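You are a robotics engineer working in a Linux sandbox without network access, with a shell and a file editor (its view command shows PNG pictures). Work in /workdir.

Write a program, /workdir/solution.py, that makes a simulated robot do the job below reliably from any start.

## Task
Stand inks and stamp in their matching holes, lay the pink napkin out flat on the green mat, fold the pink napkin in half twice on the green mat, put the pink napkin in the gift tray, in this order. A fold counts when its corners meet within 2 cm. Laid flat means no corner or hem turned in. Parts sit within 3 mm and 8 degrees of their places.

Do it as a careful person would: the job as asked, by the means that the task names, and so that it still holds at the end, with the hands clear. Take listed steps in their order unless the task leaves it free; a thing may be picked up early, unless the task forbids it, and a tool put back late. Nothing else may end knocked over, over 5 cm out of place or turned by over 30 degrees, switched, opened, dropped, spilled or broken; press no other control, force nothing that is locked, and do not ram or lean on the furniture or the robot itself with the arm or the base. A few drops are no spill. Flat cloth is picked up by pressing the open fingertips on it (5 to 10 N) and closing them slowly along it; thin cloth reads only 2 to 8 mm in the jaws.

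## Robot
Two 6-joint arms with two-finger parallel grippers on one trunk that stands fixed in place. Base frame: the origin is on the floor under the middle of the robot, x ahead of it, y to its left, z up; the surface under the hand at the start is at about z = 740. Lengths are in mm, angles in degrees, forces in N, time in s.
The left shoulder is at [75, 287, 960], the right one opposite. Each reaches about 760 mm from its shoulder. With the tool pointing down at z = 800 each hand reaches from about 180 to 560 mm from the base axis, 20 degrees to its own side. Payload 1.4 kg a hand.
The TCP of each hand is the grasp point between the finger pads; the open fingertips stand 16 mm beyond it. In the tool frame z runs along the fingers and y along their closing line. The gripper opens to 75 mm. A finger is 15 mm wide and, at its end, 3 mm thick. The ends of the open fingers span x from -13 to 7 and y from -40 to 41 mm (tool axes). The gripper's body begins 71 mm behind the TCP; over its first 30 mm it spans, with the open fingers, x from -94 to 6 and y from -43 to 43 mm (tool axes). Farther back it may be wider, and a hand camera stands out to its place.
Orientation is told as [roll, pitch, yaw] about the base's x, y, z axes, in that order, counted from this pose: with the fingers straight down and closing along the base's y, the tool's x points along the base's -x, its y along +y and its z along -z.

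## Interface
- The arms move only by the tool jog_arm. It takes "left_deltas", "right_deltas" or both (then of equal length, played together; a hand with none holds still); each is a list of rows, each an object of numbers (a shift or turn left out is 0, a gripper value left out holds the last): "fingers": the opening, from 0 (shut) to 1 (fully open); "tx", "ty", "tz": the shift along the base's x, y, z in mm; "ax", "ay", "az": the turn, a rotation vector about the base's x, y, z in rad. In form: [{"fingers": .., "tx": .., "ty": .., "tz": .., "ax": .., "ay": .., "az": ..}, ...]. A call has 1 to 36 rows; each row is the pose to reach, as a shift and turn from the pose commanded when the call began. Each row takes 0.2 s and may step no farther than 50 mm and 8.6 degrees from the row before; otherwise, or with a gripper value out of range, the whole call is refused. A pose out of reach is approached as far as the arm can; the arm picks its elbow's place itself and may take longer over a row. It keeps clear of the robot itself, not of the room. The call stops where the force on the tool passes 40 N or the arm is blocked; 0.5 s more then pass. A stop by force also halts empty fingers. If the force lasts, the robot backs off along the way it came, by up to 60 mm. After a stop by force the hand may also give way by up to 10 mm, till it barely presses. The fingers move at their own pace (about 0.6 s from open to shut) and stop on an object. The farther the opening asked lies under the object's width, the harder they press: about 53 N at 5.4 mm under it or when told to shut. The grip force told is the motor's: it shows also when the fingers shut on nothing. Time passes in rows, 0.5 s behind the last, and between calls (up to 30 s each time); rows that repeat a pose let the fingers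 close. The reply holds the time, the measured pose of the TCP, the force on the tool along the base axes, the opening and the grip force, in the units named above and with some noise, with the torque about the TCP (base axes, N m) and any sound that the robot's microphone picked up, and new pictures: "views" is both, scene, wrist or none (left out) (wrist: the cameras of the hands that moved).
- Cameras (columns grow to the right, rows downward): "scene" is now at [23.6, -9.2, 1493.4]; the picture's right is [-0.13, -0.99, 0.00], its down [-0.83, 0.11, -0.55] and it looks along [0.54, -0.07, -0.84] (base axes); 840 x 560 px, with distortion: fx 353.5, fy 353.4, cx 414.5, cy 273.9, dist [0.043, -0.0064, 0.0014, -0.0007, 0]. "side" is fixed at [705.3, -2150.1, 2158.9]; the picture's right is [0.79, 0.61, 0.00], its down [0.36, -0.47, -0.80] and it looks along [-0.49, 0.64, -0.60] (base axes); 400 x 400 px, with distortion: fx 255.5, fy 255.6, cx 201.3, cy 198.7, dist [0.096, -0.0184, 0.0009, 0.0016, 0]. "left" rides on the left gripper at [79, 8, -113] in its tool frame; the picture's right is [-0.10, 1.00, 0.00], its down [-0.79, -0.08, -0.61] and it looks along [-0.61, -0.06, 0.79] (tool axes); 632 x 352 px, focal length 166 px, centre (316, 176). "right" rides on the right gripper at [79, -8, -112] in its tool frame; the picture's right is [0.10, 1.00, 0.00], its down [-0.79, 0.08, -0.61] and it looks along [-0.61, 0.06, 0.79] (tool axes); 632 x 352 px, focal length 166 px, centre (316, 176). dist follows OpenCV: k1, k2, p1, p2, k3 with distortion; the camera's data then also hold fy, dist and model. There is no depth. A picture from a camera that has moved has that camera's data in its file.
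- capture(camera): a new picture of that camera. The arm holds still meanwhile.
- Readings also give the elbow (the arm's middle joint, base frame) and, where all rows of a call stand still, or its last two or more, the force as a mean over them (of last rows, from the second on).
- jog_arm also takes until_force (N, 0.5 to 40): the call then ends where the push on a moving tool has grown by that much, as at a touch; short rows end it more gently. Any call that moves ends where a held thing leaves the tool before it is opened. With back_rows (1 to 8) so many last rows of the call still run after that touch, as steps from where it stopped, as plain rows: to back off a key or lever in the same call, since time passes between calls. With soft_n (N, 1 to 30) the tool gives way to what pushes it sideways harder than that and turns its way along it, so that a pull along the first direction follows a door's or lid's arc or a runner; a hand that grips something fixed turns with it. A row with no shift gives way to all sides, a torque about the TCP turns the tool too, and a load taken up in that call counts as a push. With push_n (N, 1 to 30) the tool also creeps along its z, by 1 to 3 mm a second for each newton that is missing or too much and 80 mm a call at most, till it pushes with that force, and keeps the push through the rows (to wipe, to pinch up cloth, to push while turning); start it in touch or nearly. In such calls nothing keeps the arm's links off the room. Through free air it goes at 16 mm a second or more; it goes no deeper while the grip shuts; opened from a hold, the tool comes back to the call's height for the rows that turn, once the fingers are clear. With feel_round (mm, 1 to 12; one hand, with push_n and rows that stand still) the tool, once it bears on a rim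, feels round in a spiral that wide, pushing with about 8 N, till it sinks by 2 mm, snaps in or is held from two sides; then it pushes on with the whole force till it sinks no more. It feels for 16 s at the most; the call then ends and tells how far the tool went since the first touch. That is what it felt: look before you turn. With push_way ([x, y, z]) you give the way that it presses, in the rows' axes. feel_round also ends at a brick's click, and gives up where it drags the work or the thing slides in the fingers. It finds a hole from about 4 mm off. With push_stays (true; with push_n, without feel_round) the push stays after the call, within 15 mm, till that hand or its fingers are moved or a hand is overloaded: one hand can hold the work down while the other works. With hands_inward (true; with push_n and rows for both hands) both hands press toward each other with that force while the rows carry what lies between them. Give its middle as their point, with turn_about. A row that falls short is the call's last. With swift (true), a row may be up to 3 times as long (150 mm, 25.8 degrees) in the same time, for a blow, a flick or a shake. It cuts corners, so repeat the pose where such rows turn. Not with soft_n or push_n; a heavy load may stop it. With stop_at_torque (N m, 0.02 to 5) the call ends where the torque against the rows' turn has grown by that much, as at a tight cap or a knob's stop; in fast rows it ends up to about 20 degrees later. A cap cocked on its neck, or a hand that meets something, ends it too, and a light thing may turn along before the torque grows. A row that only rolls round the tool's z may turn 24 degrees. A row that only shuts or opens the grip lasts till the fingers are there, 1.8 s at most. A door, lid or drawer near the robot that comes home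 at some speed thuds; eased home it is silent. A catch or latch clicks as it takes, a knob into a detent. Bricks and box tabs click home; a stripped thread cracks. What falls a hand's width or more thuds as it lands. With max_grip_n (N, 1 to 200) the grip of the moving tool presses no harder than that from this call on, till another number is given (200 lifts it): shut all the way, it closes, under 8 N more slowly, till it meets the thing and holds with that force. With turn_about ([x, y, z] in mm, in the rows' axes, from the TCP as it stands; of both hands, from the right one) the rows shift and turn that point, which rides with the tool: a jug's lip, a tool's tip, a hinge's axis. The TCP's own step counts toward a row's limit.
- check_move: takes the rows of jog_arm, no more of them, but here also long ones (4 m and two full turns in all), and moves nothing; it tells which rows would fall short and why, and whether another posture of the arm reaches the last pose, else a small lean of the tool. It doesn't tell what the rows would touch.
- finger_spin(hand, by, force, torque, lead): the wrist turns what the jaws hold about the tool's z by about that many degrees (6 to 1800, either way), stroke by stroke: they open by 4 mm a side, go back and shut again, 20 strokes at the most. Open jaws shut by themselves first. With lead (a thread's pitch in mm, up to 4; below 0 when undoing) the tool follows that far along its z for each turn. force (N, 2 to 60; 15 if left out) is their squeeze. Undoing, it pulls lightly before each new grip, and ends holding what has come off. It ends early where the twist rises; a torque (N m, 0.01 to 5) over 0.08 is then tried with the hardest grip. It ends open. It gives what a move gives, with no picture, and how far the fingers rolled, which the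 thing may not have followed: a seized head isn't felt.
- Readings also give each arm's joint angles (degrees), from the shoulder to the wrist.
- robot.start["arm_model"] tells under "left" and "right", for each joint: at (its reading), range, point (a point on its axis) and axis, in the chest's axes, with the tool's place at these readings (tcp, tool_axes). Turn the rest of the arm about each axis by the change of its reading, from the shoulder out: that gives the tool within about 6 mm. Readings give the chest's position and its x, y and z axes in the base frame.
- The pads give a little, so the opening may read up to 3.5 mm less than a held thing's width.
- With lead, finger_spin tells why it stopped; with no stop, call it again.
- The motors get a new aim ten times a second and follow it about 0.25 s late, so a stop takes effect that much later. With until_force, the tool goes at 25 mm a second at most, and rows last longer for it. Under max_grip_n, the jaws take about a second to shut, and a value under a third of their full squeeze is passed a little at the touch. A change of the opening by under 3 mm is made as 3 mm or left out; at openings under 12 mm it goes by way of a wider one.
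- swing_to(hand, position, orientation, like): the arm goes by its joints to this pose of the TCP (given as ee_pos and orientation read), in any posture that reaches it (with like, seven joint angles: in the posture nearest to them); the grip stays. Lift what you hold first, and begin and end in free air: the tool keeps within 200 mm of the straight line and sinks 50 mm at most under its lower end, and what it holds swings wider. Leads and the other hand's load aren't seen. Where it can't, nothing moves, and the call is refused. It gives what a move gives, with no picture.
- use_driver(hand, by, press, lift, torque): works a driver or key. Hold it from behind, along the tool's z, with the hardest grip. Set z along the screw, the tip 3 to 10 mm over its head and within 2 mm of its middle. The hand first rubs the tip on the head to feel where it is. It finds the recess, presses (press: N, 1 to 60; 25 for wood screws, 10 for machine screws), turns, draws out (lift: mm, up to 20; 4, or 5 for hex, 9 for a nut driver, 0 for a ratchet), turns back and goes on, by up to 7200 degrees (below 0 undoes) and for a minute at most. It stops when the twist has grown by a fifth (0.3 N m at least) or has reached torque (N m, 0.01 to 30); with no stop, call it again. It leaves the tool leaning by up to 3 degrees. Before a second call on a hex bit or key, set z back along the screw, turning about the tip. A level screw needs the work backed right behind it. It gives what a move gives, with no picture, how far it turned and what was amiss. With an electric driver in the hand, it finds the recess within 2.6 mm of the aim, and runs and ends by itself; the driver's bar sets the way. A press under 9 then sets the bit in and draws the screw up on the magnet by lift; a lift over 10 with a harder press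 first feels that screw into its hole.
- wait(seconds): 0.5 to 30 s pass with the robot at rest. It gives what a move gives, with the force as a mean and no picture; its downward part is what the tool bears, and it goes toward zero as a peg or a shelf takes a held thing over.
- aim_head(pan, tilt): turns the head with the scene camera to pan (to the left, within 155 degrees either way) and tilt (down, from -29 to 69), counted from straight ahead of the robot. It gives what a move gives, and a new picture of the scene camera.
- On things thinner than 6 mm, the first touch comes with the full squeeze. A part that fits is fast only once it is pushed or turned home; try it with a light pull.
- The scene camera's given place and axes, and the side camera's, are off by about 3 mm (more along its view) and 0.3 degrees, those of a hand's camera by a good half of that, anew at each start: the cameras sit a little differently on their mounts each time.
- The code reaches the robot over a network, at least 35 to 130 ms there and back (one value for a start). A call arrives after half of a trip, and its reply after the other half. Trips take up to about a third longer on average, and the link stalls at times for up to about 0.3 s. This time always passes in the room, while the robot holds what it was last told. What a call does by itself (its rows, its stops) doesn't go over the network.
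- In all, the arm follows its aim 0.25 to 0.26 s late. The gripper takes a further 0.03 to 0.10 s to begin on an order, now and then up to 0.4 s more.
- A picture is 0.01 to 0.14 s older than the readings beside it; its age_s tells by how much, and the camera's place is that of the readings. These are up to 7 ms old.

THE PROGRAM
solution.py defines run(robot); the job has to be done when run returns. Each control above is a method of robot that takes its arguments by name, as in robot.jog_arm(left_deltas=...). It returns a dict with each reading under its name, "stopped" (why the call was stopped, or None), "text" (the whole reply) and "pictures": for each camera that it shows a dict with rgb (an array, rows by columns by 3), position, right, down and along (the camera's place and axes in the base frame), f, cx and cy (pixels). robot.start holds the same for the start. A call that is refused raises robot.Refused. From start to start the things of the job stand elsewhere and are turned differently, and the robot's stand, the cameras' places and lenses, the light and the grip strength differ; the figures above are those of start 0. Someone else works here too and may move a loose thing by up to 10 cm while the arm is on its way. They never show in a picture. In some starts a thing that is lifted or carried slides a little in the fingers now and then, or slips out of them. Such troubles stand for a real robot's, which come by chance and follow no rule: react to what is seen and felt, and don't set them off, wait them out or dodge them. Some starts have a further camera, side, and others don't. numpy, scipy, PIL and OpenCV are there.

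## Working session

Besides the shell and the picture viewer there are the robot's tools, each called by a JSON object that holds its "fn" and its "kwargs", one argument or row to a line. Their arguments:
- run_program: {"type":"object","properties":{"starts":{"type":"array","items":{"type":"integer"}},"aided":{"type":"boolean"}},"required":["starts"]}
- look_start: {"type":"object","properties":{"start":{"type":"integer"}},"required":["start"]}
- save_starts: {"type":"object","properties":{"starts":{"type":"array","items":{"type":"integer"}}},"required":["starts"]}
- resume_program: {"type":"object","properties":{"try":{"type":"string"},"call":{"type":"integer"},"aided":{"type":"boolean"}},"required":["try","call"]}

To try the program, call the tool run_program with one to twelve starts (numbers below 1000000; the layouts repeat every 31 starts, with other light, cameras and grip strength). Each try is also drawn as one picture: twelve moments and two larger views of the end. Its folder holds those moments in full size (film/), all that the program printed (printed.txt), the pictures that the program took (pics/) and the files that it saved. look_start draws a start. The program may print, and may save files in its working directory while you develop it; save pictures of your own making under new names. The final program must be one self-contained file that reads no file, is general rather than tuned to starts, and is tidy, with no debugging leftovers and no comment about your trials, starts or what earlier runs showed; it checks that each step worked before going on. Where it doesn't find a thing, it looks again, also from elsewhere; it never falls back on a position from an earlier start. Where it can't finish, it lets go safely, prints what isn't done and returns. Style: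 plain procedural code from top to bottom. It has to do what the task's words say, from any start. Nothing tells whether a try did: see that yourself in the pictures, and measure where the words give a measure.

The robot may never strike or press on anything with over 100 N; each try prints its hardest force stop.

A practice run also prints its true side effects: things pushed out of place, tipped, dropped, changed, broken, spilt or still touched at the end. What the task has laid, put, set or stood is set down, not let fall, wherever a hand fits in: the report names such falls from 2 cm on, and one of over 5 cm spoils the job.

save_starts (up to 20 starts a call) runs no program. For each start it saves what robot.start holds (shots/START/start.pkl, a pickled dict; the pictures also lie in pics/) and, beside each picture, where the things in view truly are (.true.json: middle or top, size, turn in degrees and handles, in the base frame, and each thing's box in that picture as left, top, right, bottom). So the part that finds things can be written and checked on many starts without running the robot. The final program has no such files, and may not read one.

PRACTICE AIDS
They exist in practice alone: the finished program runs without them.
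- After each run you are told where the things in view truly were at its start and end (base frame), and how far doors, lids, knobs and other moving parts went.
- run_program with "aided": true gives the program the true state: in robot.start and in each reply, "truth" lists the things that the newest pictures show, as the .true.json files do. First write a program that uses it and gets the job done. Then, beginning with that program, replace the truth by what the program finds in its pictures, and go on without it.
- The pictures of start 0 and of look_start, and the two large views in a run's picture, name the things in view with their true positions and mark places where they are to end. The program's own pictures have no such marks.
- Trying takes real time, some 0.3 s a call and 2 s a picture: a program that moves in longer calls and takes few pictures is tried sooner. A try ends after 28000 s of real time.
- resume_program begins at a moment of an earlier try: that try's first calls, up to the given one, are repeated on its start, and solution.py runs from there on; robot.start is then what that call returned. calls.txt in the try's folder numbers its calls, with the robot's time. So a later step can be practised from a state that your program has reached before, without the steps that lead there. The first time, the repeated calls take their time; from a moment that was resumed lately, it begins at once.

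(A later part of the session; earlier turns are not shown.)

View /tmp/a.png

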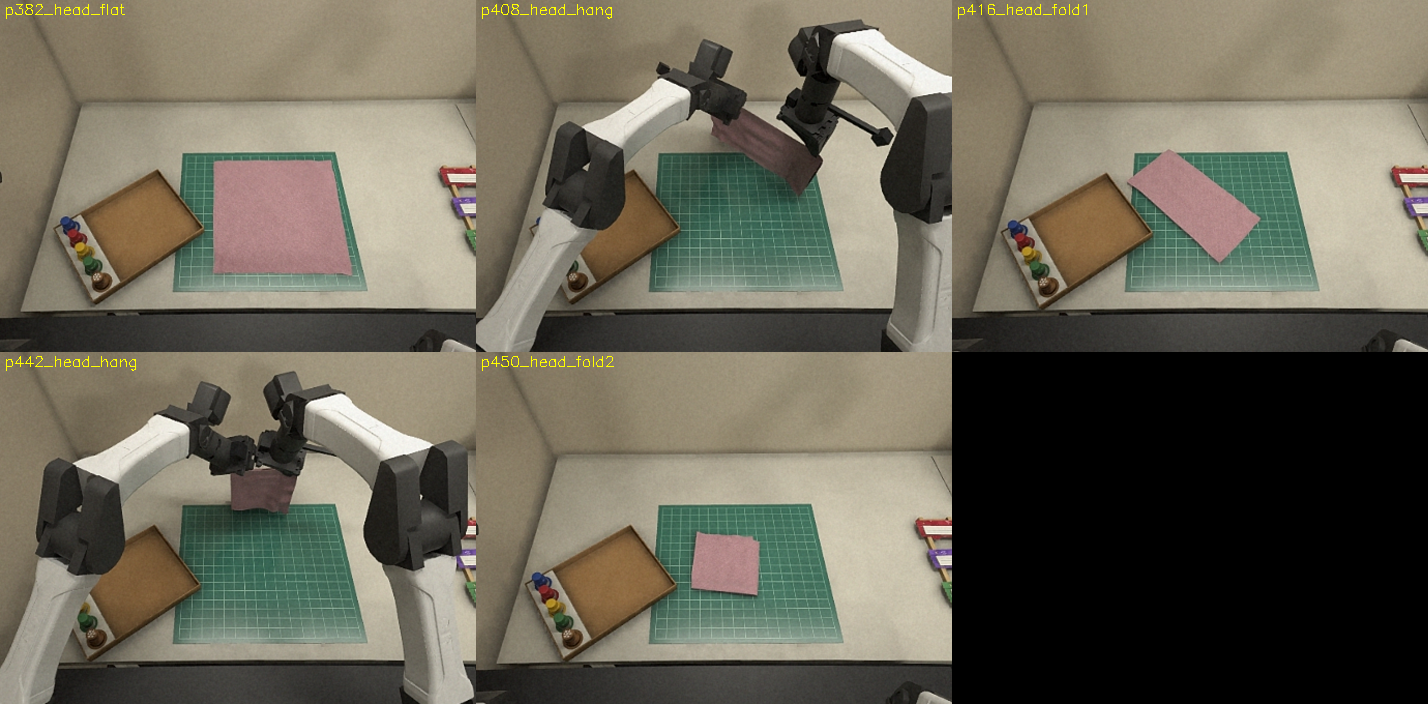

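```bash
cd /workdir; ls; ls dev; wc -l dev/p*.py; cat dev/p1_base.py
```

```text
dev
mont.py
pics
runs
shots
show_truth.py
solution.py
start0
v.png
an1.py
an2.py
an2b.py
an3.py
an4.py
build.py
bv.sh
exp1.py
exp10.py
exp11.py
exp12.py
exp13.py
exp14.py
exp15.py
exp16.py
exp17.py
exp18.py
exp19.py
exp2.py
exp20.py
exp21.py
exp22.py
exp23.py
exp24.py
exp25.py
exp26.py
exp27.py
exp28.py
exp29.py
exp3.py
exp30.py
exp31.py
exp32.py
exp33.py
exp34.py
exp35.py
exp36.py
exp37.py
exp38.py
exp39.py
exp4.py
exp40.py
exp41.py
exp42.py
exp43.py
exp44.py
exp45.py
exp46.py
exp47.py
exp48.py
exp49.py
exp5.py
exp50.py
exp6.py
exp7.py
exp8.py
exp9.py
explib.py
explib_old.py
f2.py
fit_003_start1.pkl
fit_003_start13.pkl
g.sh
harness.py
ins.py
kin.py
kin0.py
lib.py
log.sh
matfit.py
mock.py
old_p4c.py
old_p4d.py
old_p4e.py
old_p5.py
old_p5b.py
old_p5c.py
old_p5d.py
old_p5e.py
old_p5f.py
old_p6.py
old_p6b.py
p1_base.py
p2_see.py
p3_parts.py
p4_cloth.py
p5_fold.py
p6_tray.py
p7_main.py
pk.py
plan.py
rect.py
rv.sh
st.py
sumr.py
t1.py
t10.py
t11.py
t12.py
t13.py
t14.py
t15.py
t16.py
t17.py
t18.py
t19.py
t2.py
t20.py
t21.py
t22.py
t23.py
t24.py
t25.py
t26.py
t27.py
t28.py
t3.py
t4.py
t5.py
t6.py
t7.py
t8.py
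t9.py
tv.py
   589 dev/p1_base.py
   167 dev/p2_see.py
   423 dev/p3_parts.py
   516 dev/p4_cloth.py
   165 dev/p5_fold.py
   195 dev/p6_tray.py
    49 dev/p7_main.py
    18 dev/pk.py
    22 dev/plan.py
  2144 total
"""Stands the inks and the stamp in the gift tray, lays the napkin flat, folds it twice and puts it in the tray.

Lengths are in mm and angles in radians unless a name or a comment says degrees.  A pose is (position, rotation
matrix).  S is the dict that holds the robot, its last reply and all that has been measured so far.
"""
import itertools

import cv2
import numpy as np
from scipy.ndimage import gaussian_filter1d, map_coordinates, maximum_filter1d
from scipy.optimize import least_squares
from scipy.spatial.transform import Rotation

# ---------------------------------------------------------------- the arms

SIDES = {'left': 1, 'right': -1}
DOWN = np.diag([-1.0, 1.0, -1.0])
UP = np.array([0.0, 0.0, 1.0])
JOINT_POINTS = np.array([[60, 0, 919], [80, 0, 960], [80, 0, 1224], [325, 0, 1284], [325, 0, 1210], [325, 0, 1210.0]])
JOINT_AXES = np.array([[0, 0, 1], [0, 1, 0], [0, 1, 0], [0, 1, 0], [1, 0, 0], [0, 0, 1.0]])
HOME_TCP = np.array([281, 0, 1043.7])
JOINT_LOW = np.radians([-140, -80, -68, -172, -80, -112])
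JOINT_HIGH = np.radians([140, 110, 80, -5, 80, 112])
BACKLASH = np.radians([0.17, 0.05, 0.02, 0.02, 0.12, 0.07])
STIFFNESS = np.array([80, 80, 80, 10, 10, 10.0])
JOINT_LAG = np.array([0, 0, 0, 0.45, 0.45, 0.45])
TIP = 16.0


def rot(vector):
    return cv2.Rodrigues(np.asarray(vector, float))[0]


def rotvec(R):
    return Rotation.from_matrix(R).as_rotvec()


def unit(v):
    return np.asarray(v, float) / (np.linalg.norm(v, axis=-1, keepdims=True) + 1e-12)


def heading(v):
    return np.degrees(np.arctan2(v[1], v[0]))


def toward(degrees):
    return np.array([np.cos(np.radians(degrees)), np.sin(np.radians(degrees))])


def wrap(degrees, period=360):
    return (degrees + period / 2) % period - period / 2


def at(xy, z):
    return np.array([xy[0], xy[1], z], float)


def grid(*ranges):
    return np.array(list(itertools.product(*ranges)), float)


def tool(yaw=0.0, lean=0.0, roll=0.0):
    """Fingers down, the hand facing yaw, the fingers leaning ahead by lean and to the left by roll (degrees)."""
    yaw, lean, roll = np.radians([yaw, lean, roll])
    return rot([0, 0, yaw]) @ rot([roll, 0, 0]) @ rot([0, -lean, 0]) @ DOWN


def arm_base(side):
    return np.array([60.0, 300.0 * SIDES[side]])


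def forward(side, q):
    R, t = np.eye(3), np.array([0.0, 300.0 * SIDES[side], 0.0])
    for point, axis, angle in zip(JOINT_POINTS, JOINT_AXES, q):
        turn = rot(axis * angle)
        t, R = R @ (point - turn @ point) + t, R @ turn
    return R @ HOME_TCP + t, R @ DOWN


def inverse(side, p, R):
    """Joint angles for a pose; the arm is taken as stretched where the pose is too far."""
    wrist = p + R @ [-44, 0, -166.3] - at(arm_base(side), 960)
    pan = np.arctan2(wrist[1], wrist[0])
    M = rot([0, 0, -pan]) @ R @ DOWN
    pitch, tilt, spin = np.arctan2(M[0, 2], M[2, 2]), -np.arcsin(np.clip(M[1, 2], -1, 1)), np.arctan2(M[1, 0], M[1, 1])
    r, z = np.hypot(wrist[0], wrist[1]) - 20 + 74 * np.sin(pitch), wrist[2] + 74 * np.cos(pitch)
    upper, fore, span = 264.0, np.hypot(245, 60), np.hypot(r, z)
    shoulder = np.arctan2(r, z) - np.arccos(np.clip((upper ** 2 + span ** 2 - fore ** 2) / (2 * upper * span), -1, 1))
    slope = np.arctan2(r - upper * np.sin(shoulder), z - upper * np.cos(shoulder)) - np.arctan2(245, 60)
    return np.array([pan, shoulder, slope - shoulder, pitch - slope, tilt, spin])


def read_pose(reply, side):
    R = Rotation.from_euler('xyz', reply[side + '_orientation'], degrees=True).as_matrix() @ DOWN
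    return np.array(reply[side + '_ee_pos'], float), R


def true_pose(side, model, q):
    """Where the tool is at these joint readings; model holds joint offsets (degrees), base shift, camera errors."""
    p, R = forward(side, q + np.radians(model[:6]))
    return p + model[6:9], R


def joints_for(S, side, p, R):
    model = S['model'][side]
    return inverse(side, p - model[6:9], R) - np.radians(model[:6])


def margin(S, side, p, R):
    """Degrees that the joints have left to their limits at a pose; below 0 it is out of reach."""
    q = joints_for(S, side, p, R)
    return np.degrees(min((q - JOINT_LOW).min(), (JOINT_HIGH - q).min()))


def joints_read(S, side):
    return inverse(side, *read_pose(S['reply'], side))


def joints_now(S, side):
    q = joints_read(S, side)
    return q - BACKLASH * np.tanh((S['command'][side] - q) / 0.003)


def hand(S, side):
    return true_pose(side, S['model'][side], joints_now(S, side))


def friction(q):
    """By how much each joint's command has to lead it before it moves."""
    reach = 264 * np.sin(q[1]) + 130
    return np.radians([0.25, 0.35 + 0.0042 * max(reach, 60), 1.0, 0.7, 0.85, 0.75])


# ---------------------------------------------------------------- moving

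class Trouble(Exception):
    """The job cannot be carried on."""


def send(S, plans, fingers=None, **options):
    """Plays rows of commanded joint angles, one list for each side, and keeps track of the command."""
    count = len(next(iter(plans.values())))
    for first in range(0, count, 36):
        rows = {}
        for side, plan in plans.items():
            p0, R0 = forward(side, S['command'][side])
            rows[side + '_deltas'] = []
            for k in range(first, min(first + 36, count)):
                p, R = forward(side, plan[k])
                row = dict(zip(('tx', 'ty', 'tz', 'ax', 'ay', 'az'), map(float, np.r_[p - p0, rotvec(R @ R0.T)])))
                if fingers and side in fingers:
                    openings = np.atleast_1d(fingers[side])
                    row['fingers'] = float(np.clip(openings[min(k, len(openings) - 1)] / 75, 0, 1))
                rows[side + '_deltas'].append(row)
        if first + 36 < count:
            S['reply'] = S['robot'].jog_arm(**rows, **dict(options, views='none'))
        else:
            S['reply'] = S['robot'].jog_arm(**rows, **dict({'views': 'none'}, **options))
        for side, plan in plans.items():
            S['command'][side] = plan[min(first + 36, count) - 1]
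        if S['reply']['stopped']:
            print('stopped:', S['reply']['stopped'])
            for side in plans:
                S['command'][side] = joints_read(S, side)
                S['aim'][side] = hand(S, side)
            return False
        if 'out of reach' in S['reply']['text']:
            for side in plans:
                start_afresh(S, side)
            return False
    return True


def start_afresh(S, side):
    """Makes the command known again, after the robot has changed it by itself, by swinging to where the hand is."""
    reply = S['reply']
    S['command'][side] = joints_read(S, side)
    try:
        S['reply'] = S['robot'].swing_to(hand=side, position=list(reply[side + '_ee_pos']), like=list(reply[side + '_joint angles']),
                                         orientation=list(reply[side + '_orientation']))
    except S['robot'].Refused as refusal:
        print('refused:', refusal)
    S['aim'][side] = hand(S, side)


def between(a, b, share):
    return a[0] + (b[0] - a[0]) * share, rot(rotvec(b[1] @ a[1].T) * share) @ a[1]


def move(S, paths, step=38.0, turn=6.5, hold=0, fingers=None, **options):
    """Leads the hands through lists of true poses, with the joints' friction allowed for.  False if stopped."""
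    paths = {side: [S['aim'][side]] + (path if isinstance(path, list) else [path]) for side, path in paths.items()}
    poses = {side: [] for side in paths}
    for k in range(len(next(iter(paths.values()))) - 1):
        need = max(max(np.linalg.norm(path[k + 1][0] - path[k][0]) / step,
                       np.degrees(np.linalg.norm(rotvec(path[k + 1][1] @ path[k][1].T))) / turn) for path in paths.values())
        count = max(1, int(np.ceil(need - 1e-6)))
        for side, path in paths.items():
            poses[side] += [between(path[k], path[k + 1], (i + 1) / count) for i in range(count)]
    plans = {}
    for side, path in paths.items():
        last = joints_read(S, side)
        lead = S['command'][side] - last
        plans[side] = []
        angles = [np.clip(joints_for(S, side, *pose), JOINT_LOW, JOINT_HIGH) for pose in poses[side]]
        for q, after in zip(angles, angles[1:] + angles[-1:]):
            limit = friction(q)
            lead = np.clip(lead + np.clip(5 * (q - last), -0.7 * limit, 0.7 * limit), -limit, limit)
            plans[side].append(q + lead + JOINT_LAG * (after - q))
            last = q
        plans[side] += plans[side][-1:] * hold
        S['aim'][side] = path[-1]
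    return send(S, in_small_steps(S, plans), fingers, **options)


def in_small_steps(S, plans):
    """Splits any row that is longer than the robot accepts."""
    def too_long(side, rows):
        poses = [forward(side, q) for q in rows]
        return any(np.linalg.norm(p1 - p0) > 48.5 or np.degrees(np.linalg.norm(rotvec(R1 @ R0.T))) > 8.3
                   for (p0, R0), (p1, R1) in zip(poses, poses[1:]))

    result = {side: [S['command'][side]] for side in plans}
    for k in range(len(next(iter(plans.values())))):
        count = 2
        while any(too_long(side, np.linspace(result[side][-1], plan[k], count)) for side, plan in plans.items()):
            count += 1
        for side, plan in plans.items():
            result[side] += list(np.linspace(result[side][-1], plan[k], count)[1:])
    return {side: rows[1:] for side, rows in result.items()}


def miss(S, side):
    """How far the fingertips are from where they are meant to be."""
    (p, R), (p_aim, R_aim) = hand(S, side), S['aim'][side]
    return p + TIP * R[:, 2] - p_aim - TIP * R_aim[:, 2]


def settle(S, sides, within=1.5, tries=4):
    """Works off what friction has left between the hands and their aims, the slant of the closing line included."""
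    for _ in range(tries):
        plans = {}
        for side in sides:
            slant = np.degrees(hand(S, side)[1][2, 1] - S['aim'][side][1][2, 1])
            if max(np.linalg.norm(miss(S, side)), 4 * abs(slant)) > within:
                goal, q = joints_for(S, side, *S['aim'][side]), joints_read(S, side)
                error = goal - joints_now(S, side)
                way, lead = np.sign(error), S['command'][side] - q
                wanted = q + error + way * np.clip(way * lead, 0.65 * friction(q), friction(q) + np.radians(1.5))
                plans[side] = [np.where(np.abs(error) > np.radians(0.08), wanted, S['command'][side])] * 2
        if not plans or not send(S, in_small_steps(S, plans)):
            break


def tips_at(point, R):
    """The pose that puts the fingertips at a point."""
    return np.asarray(point, float) - TIP * R[:, 2], R


def reaching(S, side, point, yaw=None, lean=10, spare=10, roll=0):
    """Yaw and lean, as near to the wished ones as reach allows, for the fingertips at a point; None if too far."""
    bearing = heading(point[:2] - arm_base(side))
    yaw = bearing if yaw is None else bearing + wrap(yaw - bearing)
    options = [(extra + 45 * share * abs(yaw - bearing) / 30, yaw + share * (bearing - yaw), lean + extra)
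               for share in np.linspace(0, 1, 6) for extra in range(0, 90 - int(lean), 3)]
    for _, turned, leaned in sorted(options):
        if margin(S, side, *tips_at(point, tool(turned, leaned, roll))) > spare:
            return turned, leaned
    return None


def grip(S, openings, rows=3, **options):
    """Moves the fingers to these openings (mm) with the arms at rest."""
    return send(S, {side: [S['command'][side]] * rows for side in openings}, openings, **options)


def width(S, side):
    return S['reply'][side + '_width']


def parked(side):
    return np.array([270.0, 300.0 if side == 'left' else -400.0, 1130.0]), tool(0 if side == 'left' else -25, 35)


def park(S, sides=tuple(SIDES), **options):
    return move(S, {side: parked(side) for side in sides}, step=44, **options)


# ---------------------------------------------------------------- cameras

def camera_axes(pic):
    u, _, v = np.linalg.svd(np.array([pic['right'], pic['down'], pic['along']], float).T)
    return u @ v


def placed(pic, p, R):
    return dict(pic, position=np.asarray(p, float), right=R[:, 0], down=R[:, 1], along=R[:, 2])


def nudged(pic, x):
    return placed(pic, pic['position'] + x[:3], rot(np.radians(x[3:6])) @ camera_axes(pic))


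def project(pic, points):
    c = (np.asarray(points, float) - pic['position']) @ np.array([pic['right'], pic['down'], pic['along']], float).T
    depth = np.maximum(c[..., 2], 1e-3)
    x, y = c[..., 0] / depth, c[..., 1] / depth
    if 'dist' in pic:
        k1, k2, p1, p2, k3 = pic['dist']
        r2 = np.minimum(x * x + y * y, 3.0)
        k = 1 + r2 * (k1 + r2 * (k2 + r2 * k3))
        x, y = x * k + 2 * p1 * x * y + p2 * (r2 + 2 * x * x), y * k + p1 * (r2 + 2 * y * y) + 2 * p2 * x * y
    return np.stack([x * pic['f'] + pic['cx'], y * pic.get('fy', pic['f']) + pic['cy']], -1)


def rays(pic, pixels):
    K = np.array([[pic['f'], 0, pic['cx']], [0, pic.get('fy', pic['f']), pic['cy']], [0, 0, 1]])
    flat = np.asarray(pixels, float).reshape(-1, 1, 2)
    flat = cv2.undistortPoints(flat, K, np.array(pic.get('dist', np.zeros(5)), float)).reshape(-1, 2)
    return np.c_[flat, np.ones(len(flat))] @ camera_axes(pic).T


def on_plane(pic, pixels, z):
    d = rays(pic, pixels)
    return pic['position'] + d * ((z - pic['position'][2]) / np.minimum(d[:, 2], -1e-3))[:, None]


def in_picture(pic, pixels, border=2):
    height, breadth = pic['rgb'].shape[:2]
    return ((pixels >= border) & (pixels <= [breadth - 1 - border, height - 1 - border])).all(-1)


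def sample(image, pixels):
    """The image's values at any array of pixel positions."""
    flat = np.asarray(pixels, float).reshape(-1, 2)
    layers = image[..., None] if image.ndim == 2 else image
    values = np.stack([map_coordinates(layers[..., c], flat.T[::-1], output=np.float32, order=1, mode='nearest')
                       for c in range(layers.shape[2])], -1)
    return values.reshape(np.shape(pixels)[:-1] + image.shape[2:])


def mounted(pic, mount, side, model, q):
    """A hand camera's picture with the place that the arm's model gives it."""
    p, R = true_pose(side, model, q)
    return placed(pic, p + R @ (mount[0] + model[9:12]), R @ rot(np.radians(model[12:15])) @ mount[1])


def hand_picture(S, side):
    """A new picture of a hand's camera, placed where that camera truly is."""
    S['reply'] = S['robot'].jog_arm(**{side + '_deltas': [{}]}, views='wrist')
    pic = S['reply']['pictures'][side]
    p, R = read_pose(S['reply'], side)
    S['mount'][side] = R.T @ (np.array(pic['position'], float) - p), R.T @ camera_axes(pic)
    return dict(mounted(pic, S['mount'][side], side, S['model'][side], joints_now(S, side)), side=side,
                white=S['white'].get(side))


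def head_picture(S):
    pic = S['robot'].capture(camera='scene')['pictures']['scene']
    return nudged(dict(pic, position=np.array(pic['position'], float), white=S['white'].get('head')), S['head error'])


# ---------------------------------------------------------------- the mat, and calibrating on its grid

TABLE_Z = 740.0
MAT_Z = 742.0
MAT_SIZE = np.array([380.0, 420.0])
GRID_SHARE = 0.9434


def to_frame(frame, points):
    """Points in a flat frame (x, y, turn)."""
    c, s = np.cos(frame[2]), np.sin(frame[2])
    return (np.asarray(points, float)[..., :2] - frame[:2]) @ np.array([[c, -s], [s, c]])


def from_frame(frame, points, z):
    c, s = np.cos(frame[2]), np.sin(frame[2])
    xy = np.asarray(points, float) @ np.array([[c, s], [-s, c]]) + frame[:2]
    return np.concatenate([xy, np.broadcast_to(z, xy.shape[:-1])[..., None]], -1)


def smooth(pic, sigma=1.0):
    return cv2.GaussianBlur(pic['rgb'].astype(np.float32), (0, 0), sigma)


def square(size):
    return np.ones((size, size), np.uint8)


def mat_mask(pic):
    red, green, blue = np.moveaxis(smooth(pic), -1, 0)
    mask = (((green - red) / (green + red + 20) > 0.09) & (green > 0.95 * blue)).astype(np.uint8)
    mask = cv2.morphologyEx(cv2.morphologyEx(mask, cv2.MORPH_CLOSE, square(5)), cv2.MORPH_OPEN, square(5))
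    count, labels, stats, _ = cv2.connectedComponentsWithStats(mask)
    if count < 2:
        return mask
    return np.isin(labels, 1 + np.flatnonzero(stats[1:, 4] > 0.1 * stats[1:, 4].max())).astype(np.uint8)


def mat_rim(pic, mask):
    """Pixels where the mat borders on the bare table."""
    outlines = cv2.findContours(mask, cv2.RETR_EXTERNAL, cv2.CHAIN_APPROX_NONE)[0]
    if not outlines:
        return np.zeros((0, 2))
    rim = np.vstack([outline[:, 0] for outline in outlines]).astype(float)
    rim = rim[in_picture(pic, rim, 5)][::2]
    soft = cv2.GaussianBlur(mask.astype(np.float32), (0, 0), 2)
    inward = sample(np.dstack([cv2.Sobel(soft, -1, 1, 0), cv2.Sobel(soft, -1, 0, 1)]), rim)
    inward /= np.linalg.norm(inward, axis=1)[:, None] + 1e-6
    image = smooth(pic)
    greenness = (image[..., 1] - image[..., 0]) / (image[..., 1] + image[..., 0] + 20)
    sharp = sample(greenness, rim + 2.5 * inward) - sample(greenness, rim - 2.5 * inward) > 0.12
    red, green, blue = sample(image, rim - 4 * inward).T
    bare = (green > 0.95 * np.median(image[..., 1][mask > 0])) & (red + blue < 2.14 * green) & (blue > 0.64 * red)
    return rim[sharp & bare]


def off_rim(mat, points):
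    return (np.abs(to_frame(mat, points)) - MAT_SIZE / 2).max(-1)


def softened(errors, scale):
    return np.sign(errors) * scale * np.sqrt(np.log1p((errors / scale) ** 2))


def grid_marks(pic, mat, mask, reach):
    """Points of the mat's grid lines, the pixels where those lines show, and the lines' normals in the picture."""
    lines = np.linspace(-0.5, 0.5, 17) * GRID_SHARE
    middles = (lines[1:] + lines[:-1]) / 2
    a, b = [v.ravel() for v in np.meshgrid(lines, np.r_[middles - 0.01, middles + 0.01])]
    marks, across = np.r_[np.c_[a, b], np.c_[b, a]] * MAT_SIZE, np.repeat(np.eye(2), len(a), 0)
    offsets = np.arange(-11, 11.01, 0.5)
    scans = project(pic, from_frame(mat, marks[:, None] + across[:, None] * offsets[:, None], MAT_Z))
    along = project(pic, from_frame(mat, marks + across[:, ::-1], MAT_Z)) - scans[:, 22]
    normals = along[:, ::-1] * [-1, 1] / (np.linalg.norm(along, axis=1)[:, None] + 1e-9)
    usable = in_picture(pic, scans).all(1) & (np.abs(((scans[:, 24] - scans[:, 22]) * normals).sum(1)) > 0.25)
    marks, scans, normals = marks[usable], scans[usable], normals[usable]
    light = smooth(pic, 0.7)[..., :2].sum(2)
    profiles = map_coordinates(light - cv2.GaussianBlur(light, (0, 0), 1.8), [scans[..., 1], scans[..., 0]], order=3)
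    n, i = np.arange(len(marks)), np.argmax(np.where(np.abs(offsets) <= reach, profiles, -99), 1).clip(1, 43)
    before, peak, after = profiles[n, i - 1], profiles[n, i], profiles[n, i + 1]
    shift = np.clip(0.5 * (before - after) / np.minimum(before - 2 * peak + after, -1e-6), -1, 1)
    found = scans[n, i] + shift[:, None] * (scans[n, i + 1] - scans[n, i - 1]) / 2
    good = (peak > 2.5) & (peak >= before) & (peak >= after) & (sample(cv2.erode(mask, square(5)), found) > 0.5)
    return marks[good], found[good], normals[good]


def find_mat(pic):
    """The mat's frame and the head camera's small error, or None."""
    mask = mat_mask(pic)
    rim_pixels = mat_rim(pic, mask)
    if len(rim_pixels) < 60:
        return None
    rim = on_plane(pic, rim_pixels, MAT_Z)
    inside = on_plane(pic, np.argwhere(mask)[::7, ::-1], MAT_Z)[:, :2].astype(np.float32)
    middle, _, turn = cv2.minAreaRect(inside)
    best = None
    for quarter in (0, 90):
        mat = np.r_[middle, np.radians(wrap(turn + quarter, 180))]
        for scale in (10, 2):
            mat = least_squares(lambda m: softened(off_rim(m, rim), scale), mat, x_scale=[1, 1, 0.01]).x
        x = np.r_[np.zeros(6), mat]
        for reach, scale in ((10, 2), (6, 0.6), (3, 0.3)):
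            marks, found, normals = grid_marks(nudged(pic, x), x[6:], mask, reach)
            fit = least_squares(lambda v: np.r_[softened(((project(nudged(pic, v), from_frame(v[6:], marks, MAT_Z))
                                                           - found) * normals).sum(1), scale),
                                                v[:6] / [3, 3, 4, 0.3, 0.3, 0.3] * 0.4], x, x_scale='jac')
            x = fit.x
        score = np.sum(np.abs(fit.fun[:-6]) < 0.35)
        on_rim = np.mean(np.abs(off_rim(x[6:], on_plane(nudged(pic, x), rim_pixels, MAT_Z))) < 8)
        if score > max(150, 0.7 * len(marks)) and on_rim > 0.75 and (best is None or score > best[0]):
            best = score, x[6:], x[:6]
    return best and best[1:]


def place_by_mat(pic, mat, rough):
    """The picture with its camera placed by the mat's grid, or None.  rough: the rim is matched first."""
    mask = mat_mask(pic)
    rim = mat_rim(pic, mask)
    if rough:
        rim = rim[np.abs(off_rim(mat, on_plane(pic, rim, MAT_Z))) < 80] if len(rim) else rim
        if len(rim) < 40:
            return None
        weight = 250 / np.linalg.norm(on_plane(pic, rim, MAT_Z) - pic['position'], axis=1)
        x = np.zeros(6)
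        for scale in (20, 6, 2):
            x = least_squares(lambda v: np.r_[0.3 * softened(off_rim(mat, on_plane(nudged(pic, v), rim, MAT_Z)) * weight,
                                                             scale), v / [4, 4, 4, 2.5, 2.5, 2.5]], x).x
        pic = nudged(pic, x)
    for reach, scale in ((10, 2), (8, 1), (5, 0.4), (3, 0.3))[0 if rough else 2:]:
        marks, found, normals = grid_marks(pic, mat, mask, reach)
        if len(marks) < 150:
            return None
        points = from_frame(mat, marks, MAT_Z)
        fit = least_squares(lambda v: np.r_[((project(nudged(pic, v), points) - found) * normals).sum(1), v * 0.03],
                            np.zeros(6), loss='cauchy', f_scale=scale)
        pic = nudged(pic, fit.x)
    if np.mean(np.abs(fit.fun[:-6]) < 0.5) < 0.85:
        return None
    if rough and np.mean(np.abs(off_rim(mat, on_plane(pic, rim, MAT_Z))) > 12) > 0.15:
        return None
    return pic


def table_white(pic, mat):
    """The colour in which this camera shows the white table round the mat."""
    points = from_frame(mat, grid(np.arange(-220, 300, 15), np.arange(-400, 400, 15)), TABLE_Z)
    pixels = project(pic, points[off_rim(mat, points) > 15])
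    colours = sample(smooth(pic), pixels[in_picture(pic, pixels)])
    colours = colours[(colours.min(1) > 0.62 * colours.max(1)) & (colours.max(1) < 252)]
    if len(colours) < 10:
        return np.full(3, 200, np.float32)
    return np.median(colours[colours[:, 1] > 0.7 * np.percentile(colours[:, 1], 80)], 0)


def learn_from(S, side, pic, rough=False):
    """Improves the arm's model by a hand picture that shows the mat.  False if the grid was not found."""
    seen = place_by_mat(pic, S['mat'], rough)
    if seen is None:
        return False
    S['sightings'][side].append((joints_now(S, side), seen['position'], camera_axes(seen)))
    mount = S['mount'][side]

    def errors(model):
        parts = [model / np.r_[0.6, 1, 1.2, 3, 3, 3, 12, 12, 8, 1.5, 1.5, 2.5, 0.25, 0.25, 0.25] * 0.6]
        for q, position, axes in S['sightings'][side][-24:]:
            guess = mounted({}, mount, side, model, q)
            turn = rotvec(camera_axes(guess) @ axes.T)
            shift = guess['position'] - position + np.cross(turn, -axes @ mount[1].T @ mount[0])
            parts.append(softened(np.r_[shift, 5 * np.degrees(turn)], 8 if rough else 2))
        return np.concatenate(parts)

    goal = joints_for(S, side, *S['aim'][side])
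    S['model'][side] = least_squares(errors, S['model'][side]).x
    S['aim'][side] = true_pose(side, S['model'][side], goal)
    return True


def calibrate(S, side):
    """Shows the mat to a hand's camera from several sides and fits the arm's model to it."""
    sign, whites = SIDES[side], []
    views = [(20, 70, 930, 0, 5, 0), (110, 0, 900, 45, 28, 0), (30, -60, 880, -15, 15, 0), (-40, 40, 850, -55, 0, 8),
             (-60, 130, 840, 20, 0, -10), (120, 130, 850, -30, 30, 0), (0, 0, 960, 0, 10, 0), (50, 100, 900, 30, 15, 0)]
    for count, (ahead, aside, z, turn, lean, roll) in enumerate(views):
        if count >= 6 and len(S['sightings'][side]) >= 5:
            break
        p = np.array([S['mat'][0] + ahead, np.clip(S['mat'][1] + sign * aside, -150, 150), z])
        p[1] = sign * max(sign * p[1], -70)
        bearing = heading(p[:2] - arm_base(side))
        for extra in range(0, 40, 4):
            R = tool(bearing, lean + extra, sign * roll) @ rot([0, 0, np.radians(sign * turn + bearing / 2)])
            if margin(S, side, p, R) > 8:
                break
            p[:2] -= 8 * toward(bearing)
        move(S, {side: (p, R)}, step=44, hold=1, fingers={side: 75})
        pic = hand_picture(S, side)
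        learn_from(S, side, pic, rough=True)
        whites.append(table_white(pic, S['mat']))
    S['white'][side] = np.median(whites, 0)
    if len(S['sightings'][side]) < 3:
        raise Trouble(f'the {side} hand camera does not find the grid of the mat')


def begin(robot):
    S = {'robot': robot, 'reply': robot.start, 'head error': np.zeros(6), 'mount': {}, 'white': {}, 'dice': np.random.default_rng(0),
         'model': {side: np.zeros(15) for side in SIDES}, 'sightings': {side: [] for side in SIDES}}
    S['command'] = {side: joints_read(S, side) for side in SIDES}
    S['aim'] = {side: hand(S, side) for side in SIDES}
    return S


def get_ready(S):
    """Clears the head's view, finds the mat and calibrates both arms on it."""
    park(S)
    for pan, tilt in ((0, 58), (0, 52), (10, 60), (-10, 60)):
        S['reply'] = S['robot'].aim_head(pan=pan, tilt=tilt)
        pic = S['reply']['pictures']['scene']
        found = find_mat(dict(pic, position=np.array(pic['position'], float)))
        if found:
            break
    else:
        raise Trouble('the green mat is not in view')
    S['mat'], S['head error'] = found
    S['white']['head'] = table_white(pic, S['mat'])
    for side in SIDES:
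        calibrate(S, side)
        park(S, [side])
```

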